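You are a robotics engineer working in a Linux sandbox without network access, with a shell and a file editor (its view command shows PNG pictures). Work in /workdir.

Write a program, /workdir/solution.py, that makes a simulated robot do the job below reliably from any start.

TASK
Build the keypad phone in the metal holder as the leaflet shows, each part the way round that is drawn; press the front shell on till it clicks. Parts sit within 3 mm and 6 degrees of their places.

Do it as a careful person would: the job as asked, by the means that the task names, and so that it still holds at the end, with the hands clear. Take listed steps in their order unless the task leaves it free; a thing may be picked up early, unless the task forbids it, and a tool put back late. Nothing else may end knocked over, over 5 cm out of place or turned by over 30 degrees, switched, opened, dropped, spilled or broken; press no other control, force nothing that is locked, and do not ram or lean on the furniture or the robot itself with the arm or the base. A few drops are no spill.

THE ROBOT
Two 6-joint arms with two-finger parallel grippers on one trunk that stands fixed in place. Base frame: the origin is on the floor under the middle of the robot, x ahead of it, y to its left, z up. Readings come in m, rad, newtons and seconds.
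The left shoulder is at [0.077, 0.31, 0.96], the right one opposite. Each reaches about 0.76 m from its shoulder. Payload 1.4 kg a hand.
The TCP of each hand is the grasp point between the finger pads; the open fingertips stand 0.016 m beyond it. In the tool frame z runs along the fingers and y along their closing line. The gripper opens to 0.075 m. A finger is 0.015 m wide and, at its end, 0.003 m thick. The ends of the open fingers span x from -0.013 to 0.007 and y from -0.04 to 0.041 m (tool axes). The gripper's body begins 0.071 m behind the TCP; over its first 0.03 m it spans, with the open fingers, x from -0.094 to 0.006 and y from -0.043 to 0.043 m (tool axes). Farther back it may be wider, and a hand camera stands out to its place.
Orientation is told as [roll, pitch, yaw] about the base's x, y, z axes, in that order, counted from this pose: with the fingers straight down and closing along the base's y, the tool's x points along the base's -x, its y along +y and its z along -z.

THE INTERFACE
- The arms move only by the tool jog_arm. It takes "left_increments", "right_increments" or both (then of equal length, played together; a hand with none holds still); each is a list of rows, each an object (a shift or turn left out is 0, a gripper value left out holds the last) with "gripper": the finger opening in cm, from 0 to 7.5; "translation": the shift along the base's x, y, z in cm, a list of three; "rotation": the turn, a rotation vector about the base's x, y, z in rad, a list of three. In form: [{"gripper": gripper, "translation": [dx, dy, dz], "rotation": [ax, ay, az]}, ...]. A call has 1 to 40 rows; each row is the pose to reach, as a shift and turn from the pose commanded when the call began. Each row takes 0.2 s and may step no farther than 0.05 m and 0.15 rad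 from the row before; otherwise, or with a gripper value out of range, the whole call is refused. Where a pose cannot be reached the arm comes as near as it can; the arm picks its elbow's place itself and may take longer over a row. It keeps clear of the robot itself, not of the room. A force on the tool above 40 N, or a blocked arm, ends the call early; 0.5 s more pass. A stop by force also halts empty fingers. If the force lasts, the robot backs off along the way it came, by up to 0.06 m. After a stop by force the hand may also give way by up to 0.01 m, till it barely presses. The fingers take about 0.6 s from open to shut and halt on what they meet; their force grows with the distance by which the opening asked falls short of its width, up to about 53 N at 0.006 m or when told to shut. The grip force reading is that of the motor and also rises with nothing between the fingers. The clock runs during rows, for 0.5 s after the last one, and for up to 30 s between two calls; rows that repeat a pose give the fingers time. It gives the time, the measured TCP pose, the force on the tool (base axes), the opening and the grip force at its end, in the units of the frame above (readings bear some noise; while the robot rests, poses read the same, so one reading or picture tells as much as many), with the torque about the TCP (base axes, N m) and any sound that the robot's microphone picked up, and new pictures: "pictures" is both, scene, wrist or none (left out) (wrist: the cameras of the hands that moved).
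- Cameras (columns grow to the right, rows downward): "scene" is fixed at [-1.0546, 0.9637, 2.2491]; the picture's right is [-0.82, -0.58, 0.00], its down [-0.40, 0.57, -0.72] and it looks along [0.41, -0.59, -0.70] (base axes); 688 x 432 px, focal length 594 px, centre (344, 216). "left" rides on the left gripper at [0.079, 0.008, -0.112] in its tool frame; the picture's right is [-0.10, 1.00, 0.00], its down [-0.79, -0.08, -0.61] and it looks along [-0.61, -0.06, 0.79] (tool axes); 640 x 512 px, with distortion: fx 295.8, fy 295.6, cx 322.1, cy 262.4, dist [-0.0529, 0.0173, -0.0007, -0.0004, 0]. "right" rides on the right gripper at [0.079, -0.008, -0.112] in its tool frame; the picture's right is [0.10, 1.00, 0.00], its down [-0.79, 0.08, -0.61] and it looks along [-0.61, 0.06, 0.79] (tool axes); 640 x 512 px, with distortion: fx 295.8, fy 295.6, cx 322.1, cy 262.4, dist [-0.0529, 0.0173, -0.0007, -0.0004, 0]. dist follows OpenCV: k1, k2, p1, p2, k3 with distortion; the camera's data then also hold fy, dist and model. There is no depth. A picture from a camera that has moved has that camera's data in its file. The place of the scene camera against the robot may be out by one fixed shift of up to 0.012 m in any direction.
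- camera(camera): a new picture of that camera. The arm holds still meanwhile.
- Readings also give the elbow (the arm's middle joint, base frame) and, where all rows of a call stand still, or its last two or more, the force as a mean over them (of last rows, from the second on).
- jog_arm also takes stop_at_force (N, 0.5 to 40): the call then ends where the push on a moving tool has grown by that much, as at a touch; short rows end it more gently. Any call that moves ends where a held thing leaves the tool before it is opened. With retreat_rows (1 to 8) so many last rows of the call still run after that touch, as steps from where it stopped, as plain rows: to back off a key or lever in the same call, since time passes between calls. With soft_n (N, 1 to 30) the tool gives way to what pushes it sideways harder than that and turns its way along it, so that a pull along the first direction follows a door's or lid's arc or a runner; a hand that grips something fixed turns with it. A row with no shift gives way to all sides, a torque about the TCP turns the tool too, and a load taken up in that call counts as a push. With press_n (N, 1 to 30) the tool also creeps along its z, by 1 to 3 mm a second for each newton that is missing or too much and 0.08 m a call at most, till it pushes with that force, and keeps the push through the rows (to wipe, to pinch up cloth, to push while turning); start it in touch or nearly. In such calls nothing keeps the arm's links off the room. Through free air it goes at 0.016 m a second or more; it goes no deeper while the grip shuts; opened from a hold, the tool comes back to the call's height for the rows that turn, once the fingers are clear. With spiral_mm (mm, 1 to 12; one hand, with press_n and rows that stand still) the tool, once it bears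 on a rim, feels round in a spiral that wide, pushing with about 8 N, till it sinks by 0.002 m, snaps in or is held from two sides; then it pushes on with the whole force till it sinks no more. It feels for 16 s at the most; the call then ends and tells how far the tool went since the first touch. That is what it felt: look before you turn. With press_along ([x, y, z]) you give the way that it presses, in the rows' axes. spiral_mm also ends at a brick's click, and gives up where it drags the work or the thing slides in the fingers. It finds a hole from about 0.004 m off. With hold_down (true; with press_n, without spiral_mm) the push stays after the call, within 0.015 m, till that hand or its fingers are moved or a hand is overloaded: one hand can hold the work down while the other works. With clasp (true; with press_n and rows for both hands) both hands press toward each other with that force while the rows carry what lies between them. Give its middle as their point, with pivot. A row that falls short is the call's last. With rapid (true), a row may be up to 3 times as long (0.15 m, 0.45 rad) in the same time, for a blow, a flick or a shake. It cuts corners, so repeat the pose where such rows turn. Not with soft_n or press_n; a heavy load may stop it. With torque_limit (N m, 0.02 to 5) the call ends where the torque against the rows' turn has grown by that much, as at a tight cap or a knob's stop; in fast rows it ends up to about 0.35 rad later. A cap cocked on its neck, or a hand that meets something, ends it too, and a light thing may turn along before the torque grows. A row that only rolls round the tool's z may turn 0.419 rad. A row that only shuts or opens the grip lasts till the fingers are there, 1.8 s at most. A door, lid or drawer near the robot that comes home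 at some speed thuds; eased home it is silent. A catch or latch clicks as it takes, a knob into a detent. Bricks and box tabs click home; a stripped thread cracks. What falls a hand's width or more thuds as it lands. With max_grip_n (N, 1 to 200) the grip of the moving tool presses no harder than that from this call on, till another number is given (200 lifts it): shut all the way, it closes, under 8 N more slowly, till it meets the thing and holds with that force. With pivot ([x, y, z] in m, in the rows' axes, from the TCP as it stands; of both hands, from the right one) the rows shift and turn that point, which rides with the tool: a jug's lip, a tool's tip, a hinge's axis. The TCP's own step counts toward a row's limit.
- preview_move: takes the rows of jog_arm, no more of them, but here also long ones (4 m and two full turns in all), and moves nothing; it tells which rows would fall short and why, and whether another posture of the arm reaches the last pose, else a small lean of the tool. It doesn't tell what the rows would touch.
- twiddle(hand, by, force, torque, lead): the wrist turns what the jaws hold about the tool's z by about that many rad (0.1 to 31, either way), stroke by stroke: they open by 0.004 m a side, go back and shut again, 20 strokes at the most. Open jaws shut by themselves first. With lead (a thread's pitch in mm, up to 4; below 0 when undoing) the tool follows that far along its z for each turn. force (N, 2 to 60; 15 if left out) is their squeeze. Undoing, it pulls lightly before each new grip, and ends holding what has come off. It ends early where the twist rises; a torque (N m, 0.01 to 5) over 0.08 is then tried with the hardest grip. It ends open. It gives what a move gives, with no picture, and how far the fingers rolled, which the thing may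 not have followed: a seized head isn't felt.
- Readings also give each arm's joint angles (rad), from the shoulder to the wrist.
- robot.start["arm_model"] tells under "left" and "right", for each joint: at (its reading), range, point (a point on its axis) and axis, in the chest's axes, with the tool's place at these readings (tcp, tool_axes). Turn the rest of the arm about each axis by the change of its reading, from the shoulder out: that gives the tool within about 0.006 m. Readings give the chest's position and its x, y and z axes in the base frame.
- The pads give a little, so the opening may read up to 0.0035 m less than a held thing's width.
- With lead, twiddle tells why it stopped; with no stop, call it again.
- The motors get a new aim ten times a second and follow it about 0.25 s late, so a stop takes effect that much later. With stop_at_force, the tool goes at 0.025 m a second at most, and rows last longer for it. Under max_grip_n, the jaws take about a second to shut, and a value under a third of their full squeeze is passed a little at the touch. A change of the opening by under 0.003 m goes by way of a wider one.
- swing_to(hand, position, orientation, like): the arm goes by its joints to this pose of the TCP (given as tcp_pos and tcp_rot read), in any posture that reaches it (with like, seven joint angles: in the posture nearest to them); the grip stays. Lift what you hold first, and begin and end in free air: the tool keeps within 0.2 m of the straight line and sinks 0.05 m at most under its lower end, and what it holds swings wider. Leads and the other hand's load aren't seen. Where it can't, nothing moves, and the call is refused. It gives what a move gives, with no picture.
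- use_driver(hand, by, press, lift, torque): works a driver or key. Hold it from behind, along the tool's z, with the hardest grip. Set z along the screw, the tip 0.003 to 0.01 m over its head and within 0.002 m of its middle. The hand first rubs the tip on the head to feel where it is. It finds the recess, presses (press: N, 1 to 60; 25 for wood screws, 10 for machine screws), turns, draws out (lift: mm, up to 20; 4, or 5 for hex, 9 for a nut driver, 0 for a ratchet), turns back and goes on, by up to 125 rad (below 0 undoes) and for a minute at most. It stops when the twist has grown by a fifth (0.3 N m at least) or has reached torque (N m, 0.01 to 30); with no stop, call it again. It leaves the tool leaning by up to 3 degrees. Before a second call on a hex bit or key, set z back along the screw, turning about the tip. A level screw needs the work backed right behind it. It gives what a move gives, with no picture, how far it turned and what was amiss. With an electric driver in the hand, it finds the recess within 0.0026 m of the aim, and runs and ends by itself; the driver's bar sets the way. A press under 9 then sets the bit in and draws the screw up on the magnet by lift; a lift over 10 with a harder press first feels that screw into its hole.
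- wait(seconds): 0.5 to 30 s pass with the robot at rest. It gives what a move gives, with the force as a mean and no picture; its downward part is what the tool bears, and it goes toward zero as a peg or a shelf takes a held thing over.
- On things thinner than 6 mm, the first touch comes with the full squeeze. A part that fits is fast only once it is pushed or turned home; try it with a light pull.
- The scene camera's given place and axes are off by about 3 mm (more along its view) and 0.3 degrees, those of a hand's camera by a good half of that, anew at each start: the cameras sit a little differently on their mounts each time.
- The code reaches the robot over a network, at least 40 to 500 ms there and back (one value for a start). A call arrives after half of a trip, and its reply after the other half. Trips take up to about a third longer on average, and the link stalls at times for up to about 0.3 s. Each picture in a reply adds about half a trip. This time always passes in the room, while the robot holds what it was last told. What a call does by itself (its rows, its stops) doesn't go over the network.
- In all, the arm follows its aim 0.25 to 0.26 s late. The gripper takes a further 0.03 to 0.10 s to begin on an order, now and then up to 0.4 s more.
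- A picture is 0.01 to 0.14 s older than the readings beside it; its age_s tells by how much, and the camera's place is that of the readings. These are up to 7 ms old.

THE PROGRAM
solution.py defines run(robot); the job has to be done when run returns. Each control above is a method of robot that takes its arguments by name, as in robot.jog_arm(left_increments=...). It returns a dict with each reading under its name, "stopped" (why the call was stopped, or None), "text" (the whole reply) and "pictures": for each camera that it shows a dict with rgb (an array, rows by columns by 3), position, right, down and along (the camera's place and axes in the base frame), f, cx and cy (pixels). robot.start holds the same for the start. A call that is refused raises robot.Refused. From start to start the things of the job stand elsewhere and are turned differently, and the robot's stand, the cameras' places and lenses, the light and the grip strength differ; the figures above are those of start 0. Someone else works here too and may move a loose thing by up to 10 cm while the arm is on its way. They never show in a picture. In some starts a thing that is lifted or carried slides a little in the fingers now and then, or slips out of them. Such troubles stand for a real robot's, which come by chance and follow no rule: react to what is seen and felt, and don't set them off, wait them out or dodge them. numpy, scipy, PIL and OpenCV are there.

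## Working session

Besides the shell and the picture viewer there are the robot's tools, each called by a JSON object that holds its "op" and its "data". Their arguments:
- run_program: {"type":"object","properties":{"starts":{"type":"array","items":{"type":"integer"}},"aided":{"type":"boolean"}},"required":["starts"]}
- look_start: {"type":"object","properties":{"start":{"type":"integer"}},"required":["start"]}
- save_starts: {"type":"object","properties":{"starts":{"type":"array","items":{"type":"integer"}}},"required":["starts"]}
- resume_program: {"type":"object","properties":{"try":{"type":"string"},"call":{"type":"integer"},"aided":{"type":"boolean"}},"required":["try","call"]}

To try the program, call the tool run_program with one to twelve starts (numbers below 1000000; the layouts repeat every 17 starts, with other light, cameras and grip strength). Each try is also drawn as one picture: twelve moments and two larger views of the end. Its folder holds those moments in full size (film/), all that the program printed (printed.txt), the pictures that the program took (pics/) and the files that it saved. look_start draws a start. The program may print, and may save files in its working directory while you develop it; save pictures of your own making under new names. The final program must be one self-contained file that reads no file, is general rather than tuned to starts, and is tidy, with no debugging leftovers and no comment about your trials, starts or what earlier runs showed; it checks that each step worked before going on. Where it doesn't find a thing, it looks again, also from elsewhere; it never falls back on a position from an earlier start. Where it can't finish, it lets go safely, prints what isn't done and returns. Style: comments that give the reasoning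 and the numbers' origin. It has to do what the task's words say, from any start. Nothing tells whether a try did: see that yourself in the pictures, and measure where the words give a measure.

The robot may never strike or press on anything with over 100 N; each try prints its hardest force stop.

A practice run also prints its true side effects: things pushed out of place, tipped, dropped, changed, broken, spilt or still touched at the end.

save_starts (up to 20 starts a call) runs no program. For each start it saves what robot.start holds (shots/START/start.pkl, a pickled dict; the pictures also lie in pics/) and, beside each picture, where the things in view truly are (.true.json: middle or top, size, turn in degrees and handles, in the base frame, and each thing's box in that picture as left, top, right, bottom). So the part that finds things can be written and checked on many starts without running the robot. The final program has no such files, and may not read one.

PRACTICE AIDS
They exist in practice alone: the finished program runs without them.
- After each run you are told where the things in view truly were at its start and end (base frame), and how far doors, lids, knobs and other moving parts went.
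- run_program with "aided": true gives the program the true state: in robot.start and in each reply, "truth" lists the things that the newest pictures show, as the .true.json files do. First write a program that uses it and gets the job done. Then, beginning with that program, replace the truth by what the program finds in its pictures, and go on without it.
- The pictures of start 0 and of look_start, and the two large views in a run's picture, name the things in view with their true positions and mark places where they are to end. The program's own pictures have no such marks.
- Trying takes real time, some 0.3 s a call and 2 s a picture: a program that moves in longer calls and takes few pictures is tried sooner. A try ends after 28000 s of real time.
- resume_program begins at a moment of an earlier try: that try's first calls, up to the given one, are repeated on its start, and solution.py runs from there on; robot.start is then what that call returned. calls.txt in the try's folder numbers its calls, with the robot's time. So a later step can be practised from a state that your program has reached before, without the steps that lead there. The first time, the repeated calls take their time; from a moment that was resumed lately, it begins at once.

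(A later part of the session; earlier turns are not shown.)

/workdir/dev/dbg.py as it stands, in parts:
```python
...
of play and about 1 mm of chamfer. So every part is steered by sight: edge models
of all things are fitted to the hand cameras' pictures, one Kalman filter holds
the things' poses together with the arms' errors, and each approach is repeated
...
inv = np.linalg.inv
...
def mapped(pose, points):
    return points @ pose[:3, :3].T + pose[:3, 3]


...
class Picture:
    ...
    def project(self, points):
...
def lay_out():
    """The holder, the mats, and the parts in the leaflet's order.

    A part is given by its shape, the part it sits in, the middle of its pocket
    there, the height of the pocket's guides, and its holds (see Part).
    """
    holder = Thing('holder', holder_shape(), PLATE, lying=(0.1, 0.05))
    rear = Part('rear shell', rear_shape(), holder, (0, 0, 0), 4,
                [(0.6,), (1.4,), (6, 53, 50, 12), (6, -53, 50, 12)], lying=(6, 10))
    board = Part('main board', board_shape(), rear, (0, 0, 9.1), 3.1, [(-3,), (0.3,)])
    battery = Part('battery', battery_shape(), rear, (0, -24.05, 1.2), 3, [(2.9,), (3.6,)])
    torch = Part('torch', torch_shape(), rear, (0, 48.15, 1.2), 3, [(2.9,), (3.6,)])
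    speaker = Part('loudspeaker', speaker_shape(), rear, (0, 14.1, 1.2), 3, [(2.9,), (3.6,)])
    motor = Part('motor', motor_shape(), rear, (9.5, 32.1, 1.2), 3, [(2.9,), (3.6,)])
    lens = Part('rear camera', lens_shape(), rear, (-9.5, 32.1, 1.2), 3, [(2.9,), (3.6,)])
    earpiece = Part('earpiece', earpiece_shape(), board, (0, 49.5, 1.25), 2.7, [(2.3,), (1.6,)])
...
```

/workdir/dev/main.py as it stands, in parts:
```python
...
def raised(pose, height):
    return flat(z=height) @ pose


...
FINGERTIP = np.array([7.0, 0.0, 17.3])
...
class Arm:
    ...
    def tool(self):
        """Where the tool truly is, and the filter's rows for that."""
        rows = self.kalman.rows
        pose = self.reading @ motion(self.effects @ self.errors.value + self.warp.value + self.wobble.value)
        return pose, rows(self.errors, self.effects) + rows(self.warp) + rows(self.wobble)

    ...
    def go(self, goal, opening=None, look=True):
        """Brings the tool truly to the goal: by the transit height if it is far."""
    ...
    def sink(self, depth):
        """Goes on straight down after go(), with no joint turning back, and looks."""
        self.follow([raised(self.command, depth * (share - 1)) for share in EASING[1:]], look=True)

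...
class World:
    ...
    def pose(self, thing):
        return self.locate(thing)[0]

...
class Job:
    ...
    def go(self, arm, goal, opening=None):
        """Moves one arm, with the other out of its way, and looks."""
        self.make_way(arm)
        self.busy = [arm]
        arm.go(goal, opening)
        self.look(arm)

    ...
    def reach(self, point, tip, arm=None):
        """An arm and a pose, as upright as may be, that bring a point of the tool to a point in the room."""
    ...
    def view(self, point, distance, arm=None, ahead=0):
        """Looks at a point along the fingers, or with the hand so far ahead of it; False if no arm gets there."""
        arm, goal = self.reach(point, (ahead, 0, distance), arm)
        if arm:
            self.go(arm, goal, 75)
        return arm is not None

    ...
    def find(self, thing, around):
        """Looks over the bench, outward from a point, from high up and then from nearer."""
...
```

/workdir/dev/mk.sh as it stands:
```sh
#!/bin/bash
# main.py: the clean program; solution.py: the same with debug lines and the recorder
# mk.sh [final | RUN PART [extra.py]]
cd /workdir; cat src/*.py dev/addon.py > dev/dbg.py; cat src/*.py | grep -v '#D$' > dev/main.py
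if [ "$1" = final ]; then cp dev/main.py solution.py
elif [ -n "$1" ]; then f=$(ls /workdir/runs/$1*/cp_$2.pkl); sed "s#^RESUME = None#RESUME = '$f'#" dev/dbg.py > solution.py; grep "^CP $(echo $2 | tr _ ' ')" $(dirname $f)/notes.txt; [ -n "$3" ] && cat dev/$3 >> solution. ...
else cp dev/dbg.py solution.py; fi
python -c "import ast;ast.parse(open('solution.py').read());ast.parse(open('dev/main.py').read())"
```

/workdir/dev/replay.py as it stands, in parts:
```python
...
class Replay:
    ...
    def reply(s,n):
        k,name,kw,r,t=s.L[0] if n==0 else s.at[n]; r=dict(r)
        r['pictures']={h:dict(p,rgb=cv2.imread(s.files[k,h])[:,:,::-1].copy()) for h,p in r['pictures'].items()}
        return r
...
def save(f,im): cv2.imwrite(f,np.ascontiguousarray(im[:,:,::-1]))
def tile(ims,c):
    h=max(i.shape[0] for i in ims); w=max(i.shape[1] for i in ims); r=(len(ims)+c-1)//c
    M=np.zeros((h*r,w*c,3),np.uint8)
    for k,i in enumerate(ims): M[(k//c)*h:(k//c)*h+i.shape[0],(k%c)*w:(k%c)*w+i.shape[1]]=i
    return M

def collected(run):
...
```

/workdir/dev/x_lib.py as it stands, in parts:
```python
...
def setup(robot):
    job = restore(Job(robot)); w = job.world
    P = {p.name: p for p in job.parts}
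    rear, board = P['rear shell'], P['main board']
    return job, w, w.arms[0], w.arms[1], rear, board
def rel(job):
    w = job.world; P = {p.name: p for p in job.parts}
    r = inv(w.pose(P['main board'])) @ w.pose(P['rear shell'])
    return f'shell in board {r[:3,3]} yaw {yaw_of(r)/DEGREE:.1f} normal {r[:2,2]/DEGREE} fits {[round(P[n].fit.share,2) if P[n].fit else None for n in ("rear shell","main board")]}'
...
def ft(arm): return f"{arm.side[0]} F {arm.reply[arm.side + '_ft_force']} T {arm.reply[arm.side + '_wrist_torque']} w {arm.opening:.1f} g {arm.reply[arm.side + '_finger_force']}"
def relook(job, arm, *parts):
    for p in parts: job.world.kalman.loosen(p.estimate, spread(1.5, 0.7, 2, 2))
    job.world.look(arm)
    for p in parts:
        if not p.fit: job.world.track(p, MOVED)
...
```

View /tmp/a.png

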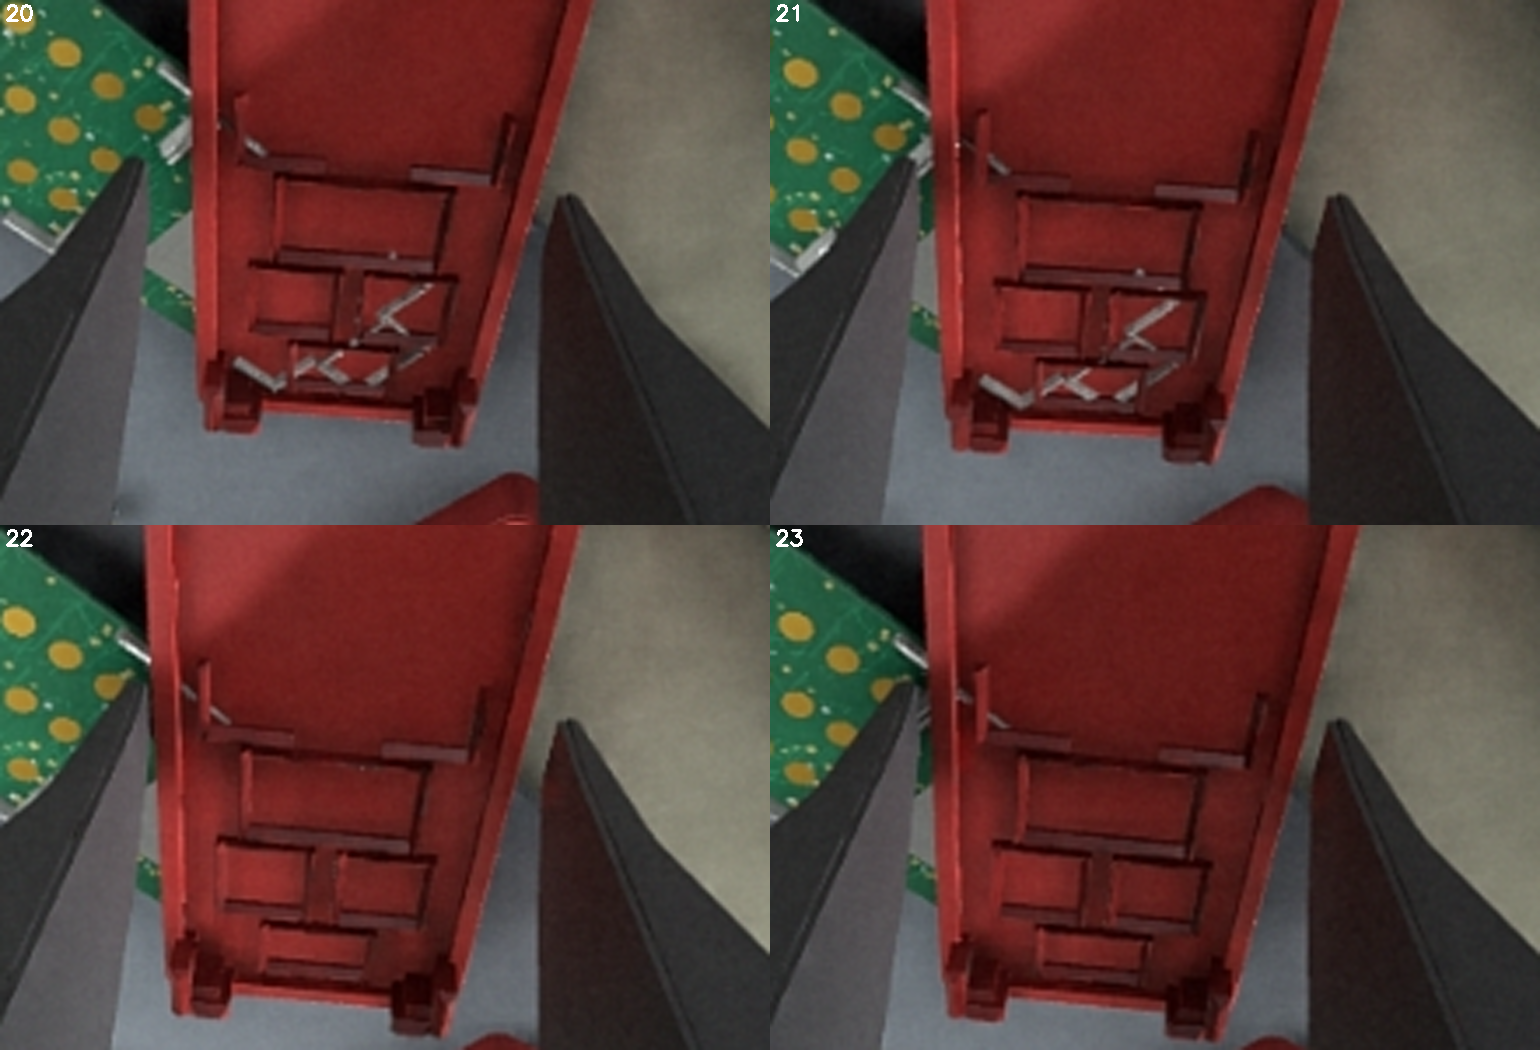

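```bash
cd /workdir/dev && cat > t_pop.py <<'E'
from replay import *
import dbg
from dbg import *
ims=[]
for spec in sys.argv[1:]:
    run,a,b=spec.split(':'); r=Replay(run); C={c['n']:c for c in collected(run)}
    last=None
    for n in range(int(a),int(b)+1):
        for h in ('left','right'):
            if (n,h) not in r.files: continue
            rep=r.reply(n); pic=Picture(rep['pictures'][h])
            if n in C and 'rear shell' in C[n]['things']: last=inv(C[n]['cam'])@C[n]['things']['rear shell'][0]
            if last is None: continue
            xs,ys=np.meshgrid(np.arange(45,-35,-.4),np.arange(-25,68,.4))
            px=pic.project(mapped(last,np.stack([xs,ys,xs*0+1.2],-1))).astype(np.float32)
            im=cv2.remap(rep['pictures'][h]['rgb'],px[...,0],px[...,1],cv2.INTER_CUBIC)
            cv2.putText(im,f"{run[:3]} {n} t{rep['time']:.0f} z{rep[h+'_ft_force'][2]:.0f} w{rep[h+'_grip_width']*1000:.0f}",(2,12),0,.42,(255,255,0),1); ims.append(im)
save('/tmp/a.png',tile(ims,8))
E
rm -f /tmp/a.png; python t_pop.py 037_start31:20:28 038_start48:23:31 045_start218:19:60 046_start218:19:29
```

```text
(no output)
```

View /tmp/a.png

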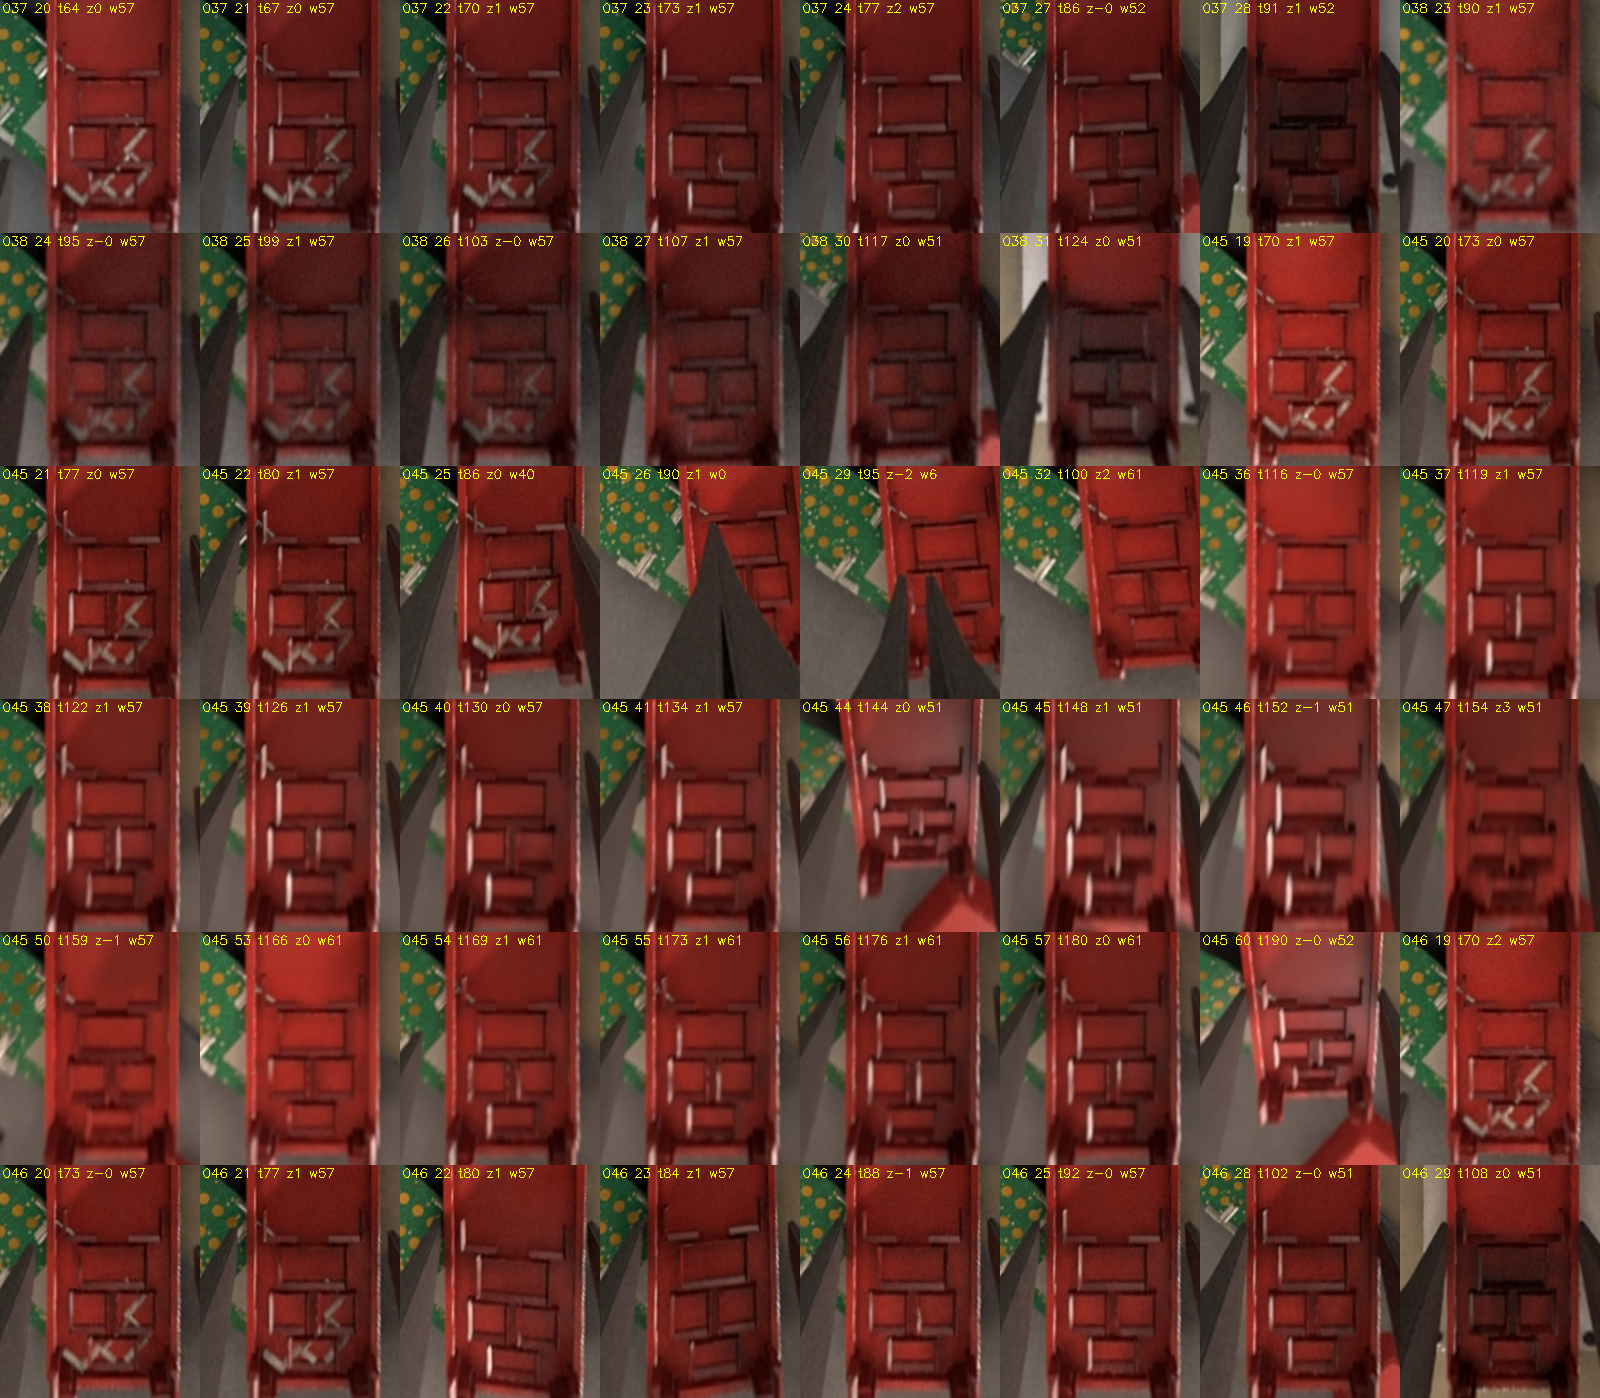

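```bash
cd /workdir/dev && cat > x_tap_.py <<'E'
def _run(robot):
    job, w, L, R, rear, board = setup(robot)
    job.find(board, w.pose(rear)[:3, 3]); print(rel(job))
    over = inv(w.pose(rear)) @ w.pose(board)
    spots = [np.array([0, y, 1.25]) for y in (-30, 25)]
    spot = max(spots, key=lambda p: abs(mapped(over, p)[0]))
    print('spot in shell', mapped(over, spot))
    arm, goal = job.reach(mapped(w.pose(board), spot), FINGERTIP)
    hold = inv(w.pose(board)) @ goal
    for h in (40, 10, 4): job.go(arm, raised(w.pose(board) @ hold, h), 0); print(robot.n, rel(job))
    for depth in DEPTHS:
        miss = mapped(inv(w.pose(board)) @ arm.tool()[0], FINGERTIP) - spot
        arm.sink(miss[2] + depth); relook(job, arm, rear, board); print(robot.n, 'tap', depth, miss, ft(arm), rel(job))
        job.go(arm, raised(w.pose(board) @ hold, 4), 0)
    job.view(w.pose(rear)[:3, 3], 45, arm); relook(job, arm, rear, board); print(robot.n, rel(job))
DEPTHS = (2, 6)
E
cat x_lib.py x_tap_.py > x_tap.py; cd ..; bash dev/mk.sh 049_start235 rear_shell x_tap.py; for r in 045_start218 037_start31 038_start48 049_start207 049_start220; do grep "^CP rear" runs/$r/notes.txt; done
```

```text
CP rear shell call 16
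CP rear shell call 16
CP rear shell call 17
CP rear shell call 19
CP rear camera call 141
CP rear shell call 18
CP rear shell call 19
```

{"op": "resume_program", "data": {"try": "049_start235", "call": 16}}

```text
start 235: the program ran to its end; ended at 100 s after 10 calls; force stops 0; side effects: none; picture: runs/050_start235/film.png
truly, at the start (base frame, m): rear shell middle [0.311, -0.122, 0.758], turned -137.0 degrees; small battery middle [0.3, 0.171, 0.755], turned 92.0 degrees; loudspeaker middle [0.38, 0.174, 0.755], turned 2.0 degrees; rear camera middle [0.435, 0.176, 0.755], turned -88.0 degrees; vibration motor middle [0.49, 0.178, 0.755], turned -88.0 degrees; torch module middle [0.453, 0.091, 0.755], turned 2.0 degrees; main board middle [0.296, -0.154, 0.754], turned -88.0 degrees; display module middle [0.28, -0.249, 0.754], turned 92.0 degrees; earpiece middle [0.355, -0.247, 0.754], turned -88.0 degrees; keypad middle [0.435, -0.244, 0.756], turned -88.0 degrees; front shell middle [0.468, -0.18, 0.75], turned 97.0 degrees; parts rest middle [0.378, -0.201, 0.746], turned -88.0 degrees; mended phone middle [0.305, -0.36, 0.748], turned -86.0 degrees; boxed charger middle [0.445, -0.36, 0.749], turned -95.0 degrees; brown mailer left inner wall middle [0.305, -0.481, 0.741], turned to -0.0 degrees (shut 90.0, open 0.0); brown mailer left wall top middle [0.305, -0.513, 0.741], turned to -0.0 degrees (shut 90.0, open 0.0)
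truly, at the end (base frame, m): rear shell middle [0.311, -0.122, 0.761], turned -137.0 degrees; small battery middle [0.3, 0.171, 0.755], turned 92.0 degrees; loudspeaker middle [0.38, 0.174, 0.755], turned 2.0 degrees; rear camera middle [0.435, 0.176, 0.755], turned -88.0 degrees; vibration motor middle [0.49, 0.178, 0.755], turned -88.0 degrees; torch module middle [0.453, 0.091, 0.755], turned 2.0 degrees; main board middle [0.296, -0.154, 0.754], turned -88.0 degrees; display module middle [0.28, -0.249, 0.754], turned 92.0 degrees; earpiece middle [0.355, -0.247, 0.754], turned -88.0 degrees; keypad middle [0.435, -0.244, 0.756], turned -88.0 degrees; front shell middle [0.468, -0.18, 0.75], turned 97.0 degrees; parts rest middle [0.378, -0.201, 0.746], turned -88.0 degrees; mended phone middle [0.305, -0.36, 0.748], turned -86.0 degrees; parts rest middle [0.392, 0.129, 0.746], turned -88.0 degrees; boxed charger middle [0.445, -0.36, 0.749], turned -95.0 degrees; leaflet middle [0.716, 0.0, 0.873], turned -89.0 degrees
truly, parts that move: brown mailer left inner wall turns from 90 (shut) to 0 (open) degrees: -0 at the start, -0 to -0 on the way, -0 at the end; brown mailer left wall top turns from 90 (shut) to 0 (open) degrees: -0 at the start, -0 to -0 on the way, -0 at the end; brown mailer left outer wall turns from 90 (shut) to 0 (open) degrees: -0 at the start, -0 to -0 on the way, -0 at the end; brown mailer left back ear turns from 90 (shut) to 0 (open) degrees: 0 at the start, 0 to 0 on the way, 0 at the end
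resumed 66.8 66.8 [ 0.3 -0.1 -0.3]
shell in board [-30.99  16.34   1.28] yaw -49.3 normal [ 0.87 -0.23] fits [None, None]
spot in shell [55.34 -6.72  0.63]
18 shell in board [-30.99  16.34   1.29] yaw -49.3 normal [ 0.72 -0.31] fits [0.95, 0.94]
19 shell in board [-31.03  16.33   1.26] yaw -49.3 normal [ 0.64 -0.29] fits [0.9, 0.91]
20 shell in board [-31.04  16.33   1.22] yaw -49.3 normal [ 0.6  -0.27] fits [0.94, 0.93]
21 tap 2 [-0.1  -0.17  3.88] r F [1.1, -0.4, 1.5] T [0.0, 0.02, 0.02] w 0.0 g 44.1 shell in board [-31.12  17.32   1.78] yaw -48.7 normal [-3.85  0.13] fits [0.82, 0.93]
23 tap 6 [ 0.45 -0.1   4.07] r F [-1.4, -0.5, 6.3] T [-0.07, 0.01, -0.04] w 0.0 g 44.4 shell in board [-30.44  16.87   2.33] yaw -48.1 normal [-3.73  1.22] fits [0.88, 0.92]
26 shell in board [-30.99  16.14   2.15] yaw -49.5 normal [-5.15 -0.18] fits [0.97, 0.94]
real seconds 29
```

```bash
cd /workdir/dev && rm -f /tmp/a.png; python t_pop.py 050_start235:18:26
```

```text
(no output)
```

View /tmp/a.png

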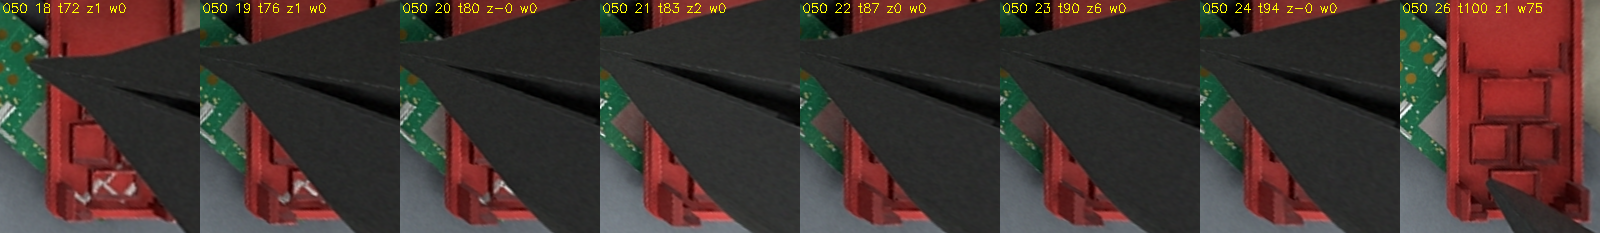

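```bash
cd /workdir; bash dev/mk.sh 049_start207 rear_shell x_tap.py
```

```text
CP rear shell call 18
```

{"op": "resume_program", "data": {"try": "049_start207", "call": 18}}

```text
start 207: the program ran to its end; ended at 92 s after 10 calls; force stops 0; side effects: none; picture: runs/051_start207/film.png
truly, at the start (base frame, m): rear shell middle [0.346, -0.048, 0.759], turned -3.0 degrees; small battery middle [0.315, 0.24, 0.755], turned 90.0 degrees; loudspeaker middle [0.395, 0.24, 0.755], turned 0.0 degrees; rear camera middle [0.45, 0.24, 0.755], turned -90.0 degrees; vibration motor middle [0.505, 0.24, 0.755], turned -90.0 degrees; torch module middle [0.465, 0.155, 0.755], turned 0.0 degrees; main board middle [0.33, -0.087, 0.754], turned -92.0 degrees; display module middle [0.307, -0.181, 0.754], turned 88.0 degrees; earpiece middle [0.382, -0.183, 0.754], turned -92.0 degrees; keypad middle [0.462, -0.186, 0.756], turned -92.0 degrees; front shell middle [0.485, -0.095, 0.75], turned -92.0 degrees; parts rest middle [0.405, 0.195, 0.746], turned -90.0 degrees; parts rest middle [0.408, -0.139, 0.746], turned -92.0 degrees; mended phone middle [0.355, -0.31, 0.748], turned -86.0 degrees; boxed charger middle [0.495, -0.31, 0.749], turned -95.0 degrees; brown mailer left inner wall middle [0.355, -0.431, 0.741], turned to -0.0 degrees (shut 90.0, open 0.0)
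truly, at the end (base frame, m): rear shell middle [0.352, -0.068, 0.759], turned 4.0 degrees; small battery middle [0.315, 0.24, 0.755], turned 90.0 degrees; loudspeaker middle [0.395, 0.24, 0.755], turned 0.0 degrees; rear camera middle [0.45, 0.24, 0.755], turned -90.0 degrees; vibration motor middle [0.505, 0.24, 0.755], turned -90.0 degrees; torch module middle [0.465, 0.155, 0.755], turned 0.0 degrees; main board middle [0.341, -0.109, 0.753], turned -85.0 degrees; display module middle [0.307, -0.181, 0.754], turned 88.0 degrees; earpiece middle [0.382, -0.183, 0.754], turned -92.0 degrees; keypad middle [0.462, -0.186, 0.756], turned -92.0 degrees; front shell middle [0.485, -0.094, 0.75], turned -92.0 degrees; parts rest middle [0.408, -0.139, 0.746], turned -92.0 degrees; parts rest middle [0.405, 0.195, 0.746], turned -90.0 degrees; mended phone middle [0.355, -0.31, 0.748], turned -86.0 degrees; leaflet middle [0.71, 0.056, 0.873], turned -96.0 degrees; brown mailer left inner wall middle [0.355, -0.431, 0.741], turned to -0.0 degrees (shut 90.0, open 0.0)
truly, parts that move: brown mailer left inner wall turns from 90 (shut) to 0 (open) degrees: -0 at the start, -0 to -0 on the way, -0 at the end; brown mailer left front ear turns from 90 (shut) to 0 (open) degrees: -0 at the start, -0 to -0 on the way, -0 at the end; brown mailer left wall top turns from 90 (shut) to 0 (open) degrees: -0 at the start, -0 to -0 on the way, -0 at the end; brown mailer left outer wall turns from 90 (shut) to 0 (open) degrees: -0 at the start, -0 to -0 on the way, -0 at the end
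resumed 63.5 63.5 [ 0.  -0.2  0. ]
shell in board [-39.03  15.14   0.42] yaw 88.8 normal [-1.   -0.01] fits [None, None]
spot in shell [-44.28 -40.01   0.16]
20 shell in board [-38.96  15.2    0.3 ] yaw 88.7 normal [-1.09 -0.11] fits [0.93, 0.94]
21 shell in board [-38.95  15.21   0.2 ] yaw 88.6 normal [-1.17 -0.09] fits [1.0, 0.93]
22 shell in board [-38.94  15.24   0.13] yaw 88.6 normal [-1.22 -0.08] fits [0.99, 0.94]
23 tap 2 [ 0.31 -0.5   3.31] r F [-0.2, -1.2, 3.3] T [0.04, -0.08, -0.01] w 0.0 g 41.4 shell in board [-38.95  15.69  -3.07] yaw 88.8 normal [-7.03 -0.54] fits [0.96, 0.9]
25 tap 6 [-1.44 -0.26  4.33] r F [-0.6, 0.3, 5.5] T [-0.01, -0.06, 0.02] w 0.0 g 41.4 shell in board [-38.74  15.8   -3.11] yaw 88.5 normal [-7.58 -0.78] fits [0.98, 0.9]
28 shell in board [-41.63  19.14  -3.18] yaw 95.6 normal [-6.51 -0.26] fits [0.55, None]
real seconds 25
```

```bash
cd /workdir; bash dev/mk.sh 049_start220 rear_shell x_tap.py
```

```text
CP rear shell call 19
```

{"op": "resume_program", "data": {"try": "049_start220", "call": 19}}

```text
start 220: the program ran to its end; ended at 100 s after 10 calls; force stops 0; side effects: none; picture: runs/052_start220/film.png
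truly, at the start (base frame, m): rear shell middle [0.46, -0.114, 0.758], turned -177.0 degrees; small battery middle [0.401, 0.167, 0.755], turned 92.0 degrees; loudspeaker middle [0.481, 0.17, 0.755], turned 2.0 degrees; rear camera middle [0.536, 0.172, 0.755], turned -88.0 degrees; vibration motor middle [0.591, 0.174, 0.755], turned -88.0 degrees; torch module middle [0.554, 0.088, 0.755], turned 2.0 degrees; main board middle [0.43, -0.135, 0.754], turned -90.0 degrees; display module middle [0.41, -0.23, 0.754], turned 90.0 degrees; front shell middle [0.574, -0.169, 0.75], turned 93.0 degrees; brown mailer left front ear middle [0.376, -0.555, 0.741], turned to -0.0 degrees (shut 90.0, open 0.0); brown mailer left inner wall middle [0.455, -0.481, 0.741], turned to -0.0 degrees (shut 90.0, open 0.0); brown mailer left wall top middle [0.455, -0.513, 0.741], turned to -0.0 degrees (shut 90.0, open 0.0); brown mailer left outer wall middle [0.455, -0.545, 0.741], turned to -0.0 degrees (shut 90.0, open 0.0); brown mailer front wall middle [0.375, -0.665, 0.741], turned to 0.0 degrees (shut 90.0, open 0.0); mended phone middle [0.455, -0.36, 0.748], turned -86.0 degrees; brown mailer middle [0.455, -0.665, 0.741], turned -90.0 degrees
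truly, at the end (base frame, m): rear shell middle [0.46, -0.114, 0.758], turned -177.0 degrees; small battery middle [0.401, 0.167, 0.755], turned 92.0 degrees; loudspeaker middle [0.481, 0.17, 0.755], turned 2.0 degrees; rear camera middle [0.536, 0.172, 0.755], turned -88.0 degrees; vibration motor middle [0.591, 0.174, 0.755], turned -88.0 degrees; torch module middle [0.554, 0.088, 0.755], turned 2.0 degrees; main board middle [0.43, -0.135, 0.754], turned -90.0 degrees; display module middle [0.41, -0.23, 0.754], turned 90.0 degrees; earpiece middle [0.485, -0.23, 0.754], turned -90.0 degrees; keypad middle [0.565, -0.23, 0.756], turned -90.0 degrees; front shell middle [0.574, -0.169, 0.75], turned 93.0 degrees; parts rest middle [0.51, -0.185, 0.746], turned -90.0 degrees; parts rest middle [0.493, 0.126, 0.746], turned -88.0 degrees; mended phone middle [0.455, -0.36, 0.748], turned -86.0 degrees; boxed charger middle [0.595, -0.36, 0.749], turned -95.0 degrees; leaflet middle [0.832, -0.071, 0.873], turned -92.0 degrees
truly, parts that move: brown mailer left front ear turns from 90 (shut) to 0 (open) degrees: -0 at the start, -0 to -0 on the way, -0 at the end; brown mailer left inner wall turns from 90 (shut) to 0 (open) degrees: -0 at the start, -0 to -0 on the way, -0 at the end; brown mailer left wall top turns from 90 (shut) to 0 (open) degrees: -0 at the start, -0 to -0 on the way, -0 at the end; brown mailer left outer wall turns from 90 (shut) to 0 (open) degrees: -0 at the start, -0 to -0 on the way, -0 at the end; brown mailer front wall turns from 90 (shut) to 0 (open) degrees: 0 at the start, 0 to 0 on the way, 0 at the end; brown mailer left back ear turns from 90 (shut) to 0 (open) degrees: 0 at the start, 0 to 0 on the way, 0 at the end
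resumed 69.9 69.9 [-0.1  0.   0. ]
shell in board [-20.58  30.5    0.62] yaw -87.5 normal [-0.18  0.06] fits [None, None]
spot in shell [61.32 17.97  0.51]
21 shell in board [-20.67  30.44   0.65] yaw -87.5 normal [-0.19  0.07] fits [0.92, 0.91]
22 shell in board [-20.76  30.42   0.77] yaw -87.4 normal [-0.12  0.02] fits [0.97, 0.97]
23 shell in board [-20.8  30.4   0.8] yaw -87.4 normal [-0.05  0.03] fits [0.89, 0.97]
24 tap 2 [0.32 0.68 3.97] r F [-1.4, -0.9, 1.7] T [-0.03, -0.02, 0.02] w 0.0 g 42.7 shell in board [-20.96  30.25   0.76] yaw -87.3 normal [-0.16  1.08] fits [0.97, 0.98]
26 tap 6 [-0.7  -0.13  4.52] r F [0.0, -1.2, 3.9] T [-0.03, 0.0, 0.02] w 0.0 g 42.8 shell in board [-20.82  30.53   0.96] yaw -86.4 normal [0.48 0.56] fits [0.98, 0.97]
29 shell in board [-20.55  30.44   1.11] yaw -86.6 normal [-0.75  0.2 ] fits [0.83, 0.93]
real seconds 30
```

```bash
cd /workdir/dev && ls ../runs | tail -3; rm -f /tmp/a.png; python t_pop.py 051_start207:18:36 052_start220:19:36
```

```text
050_start235
051_start207
052_start220
```

View /tmp/a.png

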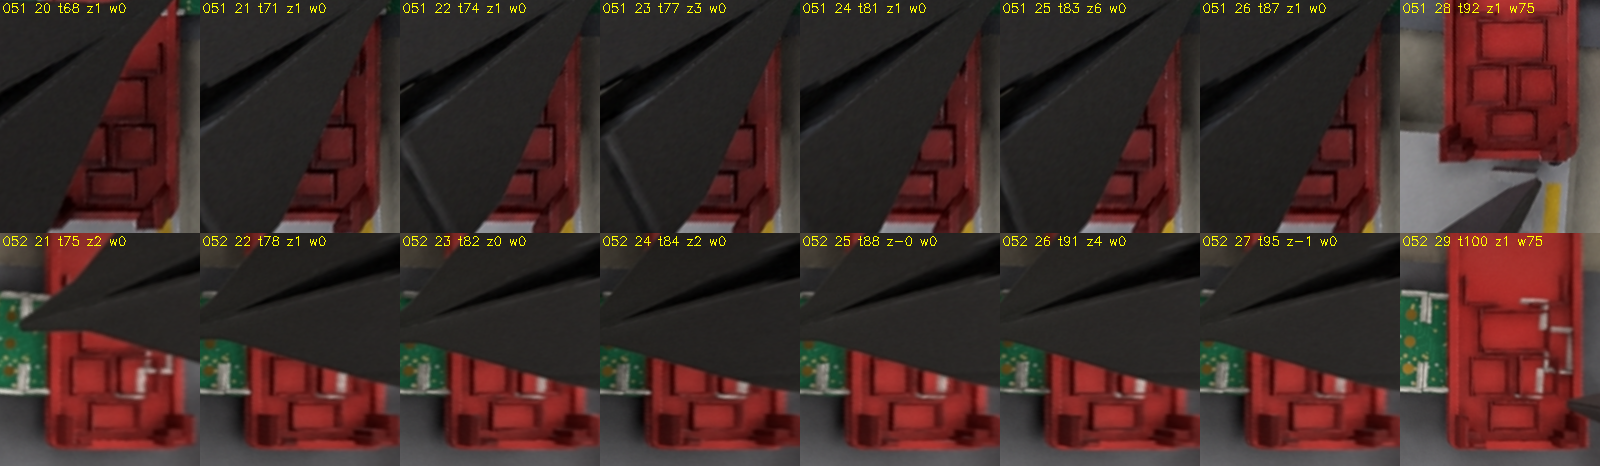

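```bash
cd /workdir/dev && rm -f /tmp/a.png; python - <<'E'
from replay import *
r=Replay('044_start37'); ims=[]
for h in('left','right'):
  for n in (39,40,41,42):
    if (n,h) in r.files:
        im=cv2.imread(r.files[n,h])[40:400,120:520,::-1].copy(); cv2.putText(im,f'{n}{h}',(5,20),0,.7,(255,255,255),2); ims.append(im)
save('/tmp/a.png',tile(ims,4))
print([(c['n'],c['side']) for c in collected('044_start37')])
E
```

```text
[(24, 'right'), (25, 'right'), (26, 'right'), (27, 'right'), (30, 'right'), (32, 'left'), (33, 'left'), (34, 'left'), (35, 'left'), (36, 'left')]
```

View /tmp/a.png

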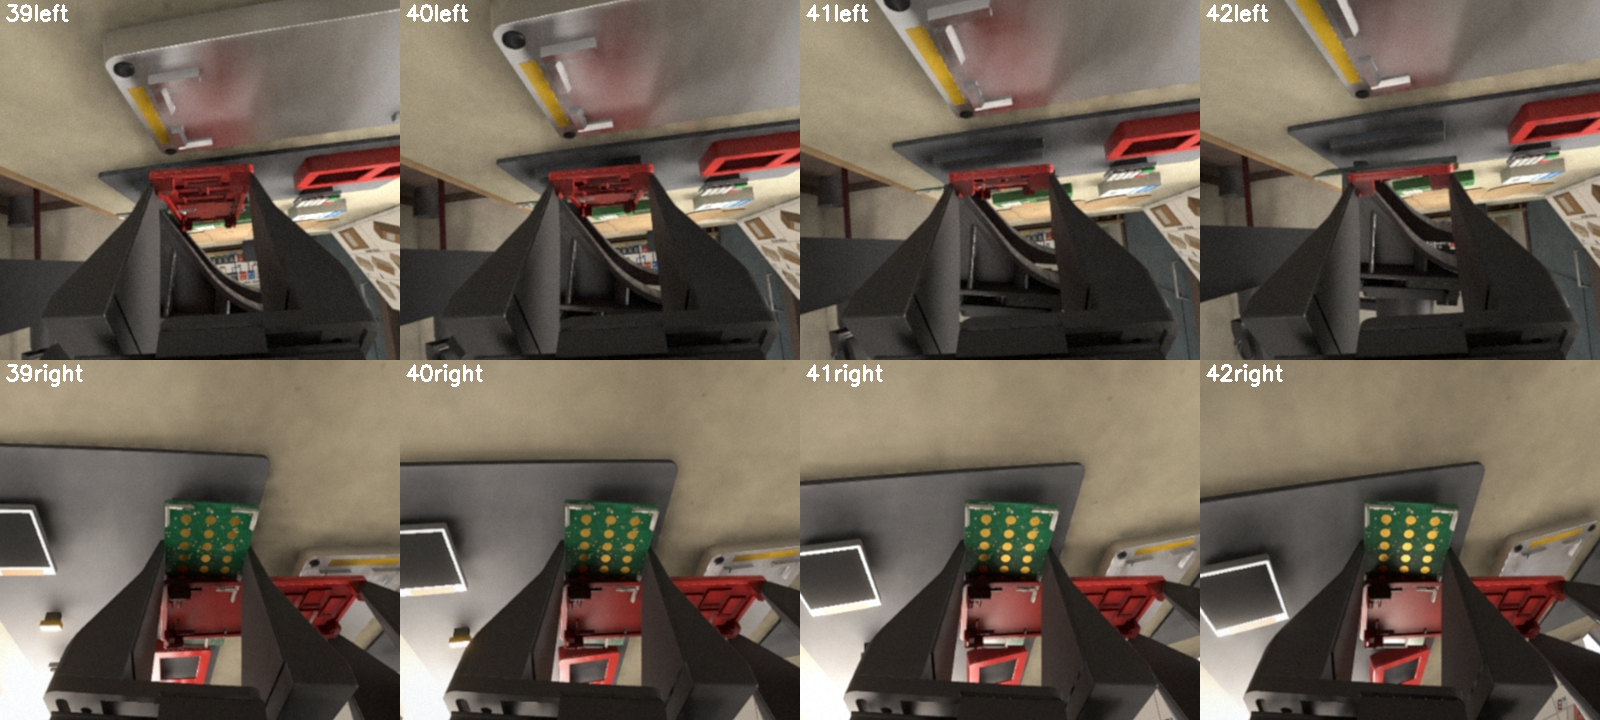

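```bash
cd /workdir && cat src/f_plan.py; cat dev/ed.py; sed -n 1,40p src/a_geometry.py
```

```text
# --------------------------------------------------------------------------
# Choosing how to move a part.
# --------------------------------------------------------------------------

LEANS = np.arange(0, 41, 5) * DEGREE     # beyond 40 degrees the camera comes too low
PAD = np.array([(x, 0, FINGERTIP[2] - back) for back in np.arange(0, 12, 0.5)
                for x in np.arange(7, -6 - 0.7 * back, -0.5)])
GAPS = (1.6, 2.5, 4.5)                   # the gripper takes no step under 3 mm
BENCH = np.array([[0, 0, 1, -TABLE]])
REGRIP = 4               # cost of laying a part down on the way; a plain move costs about 1


def hand_pose(x, y, z, yaw=0.0, lean=0.0):
    """Fingers down, and leaning so that they point away from the camera's side."""
    return flat(x, y, z, yaw) @ motion([0, 0, 0, 0, -lean, 0]) @ FINGERS_DOWN


class Grip:
    """A way to hold a part: where the tool is in the part's axes."""

    def __init__(self, quarter, lean, width, top, tip, along):
        self.width, self.lean, self.tip = width, lean, tip
        self.family = quarter, along
        pose = hand_pose(0, 0, 0, 0, lean)
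        pose = raised(pose, tip - mapped(pose, PAD)[:, 2].min())
        pad = mapped(pose, PAD)
        # The stretch of the pads that touches the part lies around the point along it.
        self.pose = flat(yaw=quarter * math.pi / 2) @ flat(along - pad[pad[:, 2] < top, 0].mean()) @ pose
        self.is_narrow = width < 10      # then the fingers hide too much of the part to seat it
        # A steep lean gives the camera a grazing view, with glare. Leaning back is
        # only for parts so near that the robot's own beam would hide them.
        self.cost = 0.06 * abs(lean / DEGREE - 10) + 0.05 * max(0, lean / DEGREE - 20) ** 2
        self.cost += 0.6 * (lean < 0) + 4 * self.is_narrow


class Part(Thing):
    def __init__(self, name, shape, parent, seat, entry, holds, **lying):
        super().__init__(name, shape, **lying)
        self.parent = parent
        self.seats = [flat(*seat, math.tau * k / shape.turns) for k in range(shape.turns)]
        self.entry = entry           # how high over its seat it must be to pass the guides
        self.home = None             # (mat, pose on it) where it is laid out
        self.rests = []              # (thing, pose on it) where it can wait for a new grip
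        self.pad = None              # (part, point on it): a flat top in the phone to set a small part on
        self.checks = 0              # how often it was looked at in its seat
        self.installed = False
        self.grips = []
        # A hold is the fingertips' height over the underside, then for holds off
        # the middle: how far off, and the width and height of what is gripped.
        for rank, (tip, *other) in enumerate(holds):
            for quarter, lean in itertools.product(range(4), [-5 * DEGREE, *LEANS]):
                along, width, top = other or (0, shape.size[1 - quarter % 2], shape.size[2])
                if width < 60 and (quarter % 2 or not other):
                    self.grips.append(Grip(quarter, lean, width, top, tip, along))
                    self.grips[-1].cost += rank


class Move:
    """Taking a part with a grip to a pose on another thing."""

    def __init__(self, arm, grip, gaps, base, place, seating, cost):
        self.arm, self.grip = arm, grip
        self.gaps = gaps             # between fingers and part, before taking it and after leaving it
        self.base, self.place, self.seating, self.cost = base, place, seating, cost

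    def onto(self, base, point):
        """The move that ends, turned the same way, at a point on another part of the phone."""
        return Move(self.arm, self.grip, (GAPS[1], GAPS[1]), base, flat(*point, yaw_of(self.place)), False, self.cost)


class Planner:
    """Finds moves for one part among the things as they lie now."""

    def __init__(self, world, part):
        self.world, self.part = world, part
        self.memo = {}

    def room(self, pose, grip, gap, solids):
        """How far the fingers, opened by the gap, stay from everything beside them."""
        points = np.concatenate([(FINGER_POINTS + [0, grip.width / 2 + out, 0]) * [1, side, 1]
                                 for side in (-1, 1) for out in (0, gap)])
        points = mapped(pose @ grip.pose, points)
        room = 9.0
        for solid in solids:
            distances = points @ solid[:, :3].T + solid[:, 3]
            # Heights are known better, and a soft arm may brush a top: 0.3 mm do there.
            distances[:, solid[:, 2] > 0.9] *= 5
            room = min(room, distances.max(1).min())
        return room

    def strain(self, arm, tool):
        """The cost of working at a pose, or None if the arm cannot both get there and rise from there."""
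        tool = arm.rough_reading(tool)
        low = arm.chain.inverse(raised(tool, 10))
        high = arm.chain.inverse(raised(tool, 55)) if arm.chain.slack(low) > 0.09 else None
        if arm.chain.slack(high) < 0.09 or high[2] < 0.35:
            return None
        # Near a joint's end the arm is hard to steer; with the elbow under 0.8 rad it wanders by 3 mm.
        return 0.1 / arm.chain.slack(low) + 12 * max(0, 0.95 - low[2])

    def blindness(self, arm, pose, grip):
        """The share of the part's corners that the beam would hide from the hand."""
        eye = (pose @ grip.pose @ arm.mount.value)[:3, 3]
        return hidden(BEAM, eye, mapped(pose, self.part.shape.corners), 2).mean()

    def options(self, pose):
        """The cost and the fingers' gap for each arm and grip that can hold the part at a pose."""
        if pose.tobytes() in self.memo:
            return self.memo[pose.tobytes()]
        solids = [BENCH]
        for thing in self.world.neighbours(pose, 110, self.part):
            solids += [solid @ inv(self.world.pose(thing)) for solid in thing.shape.solids]
        options = self.memo[pose.tobytes()] = {}
        for grip in self.part.grips:
            strains = {arm: cost for arm in self.world.arms if (cost := self.strain(arm, pose @ grip.pose))}
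            if strains:
                room, gap = max((min(self.room(pose, grip, gap, solids), gap + 1), gap) for gap in GAPS)
                if room > 0.7:
                    squeeze = 3 * max(0, 2.2 - room) + 0.3 * (max(GAPS) - gap)
                    for arm, strain in strains.items():
                        options[arm, grip] = strain + squeeze + 4 * self.blindness(arm, pose, grip), gap
        return options

    def moves(self, start, base, places, seating):
        """All moves from a pose to one of these places on a base, the best first."""
        moves = []
        for place in places:
            end = self.world.pose(base) @ place
            taking, leaving = self.options(start), self.options(end)
            turn = abs(yaw_of(inv(start) @ end))
            for arm, grip in filter(leaving.__contains__, taking):
                costs, gaps = zip(taking[arm, grip], leaving[arm, grip])
                if not (seating and grip.is_narrow):
                    moves.append(Move(arm, grip, gaps, base, place, seating, grip.cost + sum(costs) + 0.3 * turn))
        return sorted(moves, key=lambda move: move.cost)

    def plan(self, start, ask):
        """The next move: into the seat if one grip does it well, or else onto a rest; or None.

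        ask(arm, pose) tells whether the hand keeps clear of the robot's body there.
        """
        part, answers = self.part, {}

        def is_clear(arm, grip, pose):
            known = answers.setdefault((arm, grip.family, pose.tobytes()), {})
            if grip.lean not in known:
                # More lean only brings the hand nearer to the trunk.
                known[grip.lean] = (all(clear for lean, clear in known.items() if lean < grip.lean)
                                    and ask(arm, pose @ grip.pose))
            return known[grip.lean]

        def first_clear(moves, start):
            for move in moves:
                stops = [move, move.onto(*part.pad)] if part.pad and move.seating else [move]
                ends = [start] + [self.world.pose(stop.base) @ stop.place for stop in stops]
                if all(self.strain(move.arm, end @ move.grip.pose) and is_clear(move.arm, move.grip, end)
                       for end in ends):
                    return move
            return None

        best = first_clear(self.moves(start, part.parent, part.seats, True), start)
        limit = best.cost if best else math.inf
        detours = []
        for base, place in part.rests if limit > REGRIP + 2 else ():
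            if base.known:
                rest = self.world.pose(base) @ place
                first = self.moves(start, base, [place], False)
                second = first and self.moves(rest, part.parent, part.seats, True)
                if second:
                    detours.append((first[0].cost + second[0].cost + REGRIP, first, second, rest))
        for least, first, second, rest in sorted(detours, key=lambda detour: detour[0]):
            if least < limit:
                first, second = first_clear(first, start), first_clear(second, rest)
                if first and second and first.cost + second.cost + REGRIP < limit:
                    best, limit = first, first.cost + second.cost + REGRIP
        return best


def sub(f,a,b):
    f='/workdir/src/'+f; s=open(f).read(); assert s.count(a)==1,(f,s.count(a),a); open(f,'w').write(s.replace(a,b))
"""Assemble the keypad phone in its holder.

The arms are read to a few millimetres and degrees, but the pockets leave 0.3 mm
of play and about 1 mm of chamfer. So every part is steered by sight: edge models
of all things are fitted to the hand cameras' pictures, one Kalman filter holds
the things' poses together with the arms' errors, and each approach is repeated
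until the picture shows that it is right. Lengths are in mm, angles in rad.
"""
import contextlib
import functools
import itertools
import math

import cv2
import numpy as np
from scipy.spatial import ConvexHull
from scipy.spatial.transform import Rotation

inv = np.linalg.inv
norm = np.linalg.norm
DEGREE = math.pi / 180


class Failure(Exception):
    """A step could not be done."""


# --------------------------------------------------------------------------
# Poses are 4 x 4 matrices. A small change of one is a twist (shift, turn) in
# its own axes.
# --------------------------------------------------------------------------

def motion(change):
    pose = np.eye(4)
    pose[:3, :3] = cv2.Rodrigues(np.array(change[3:], float))[0]
    pose[:3, 3] = change[:3]
    return pose


def twist(pose):
```

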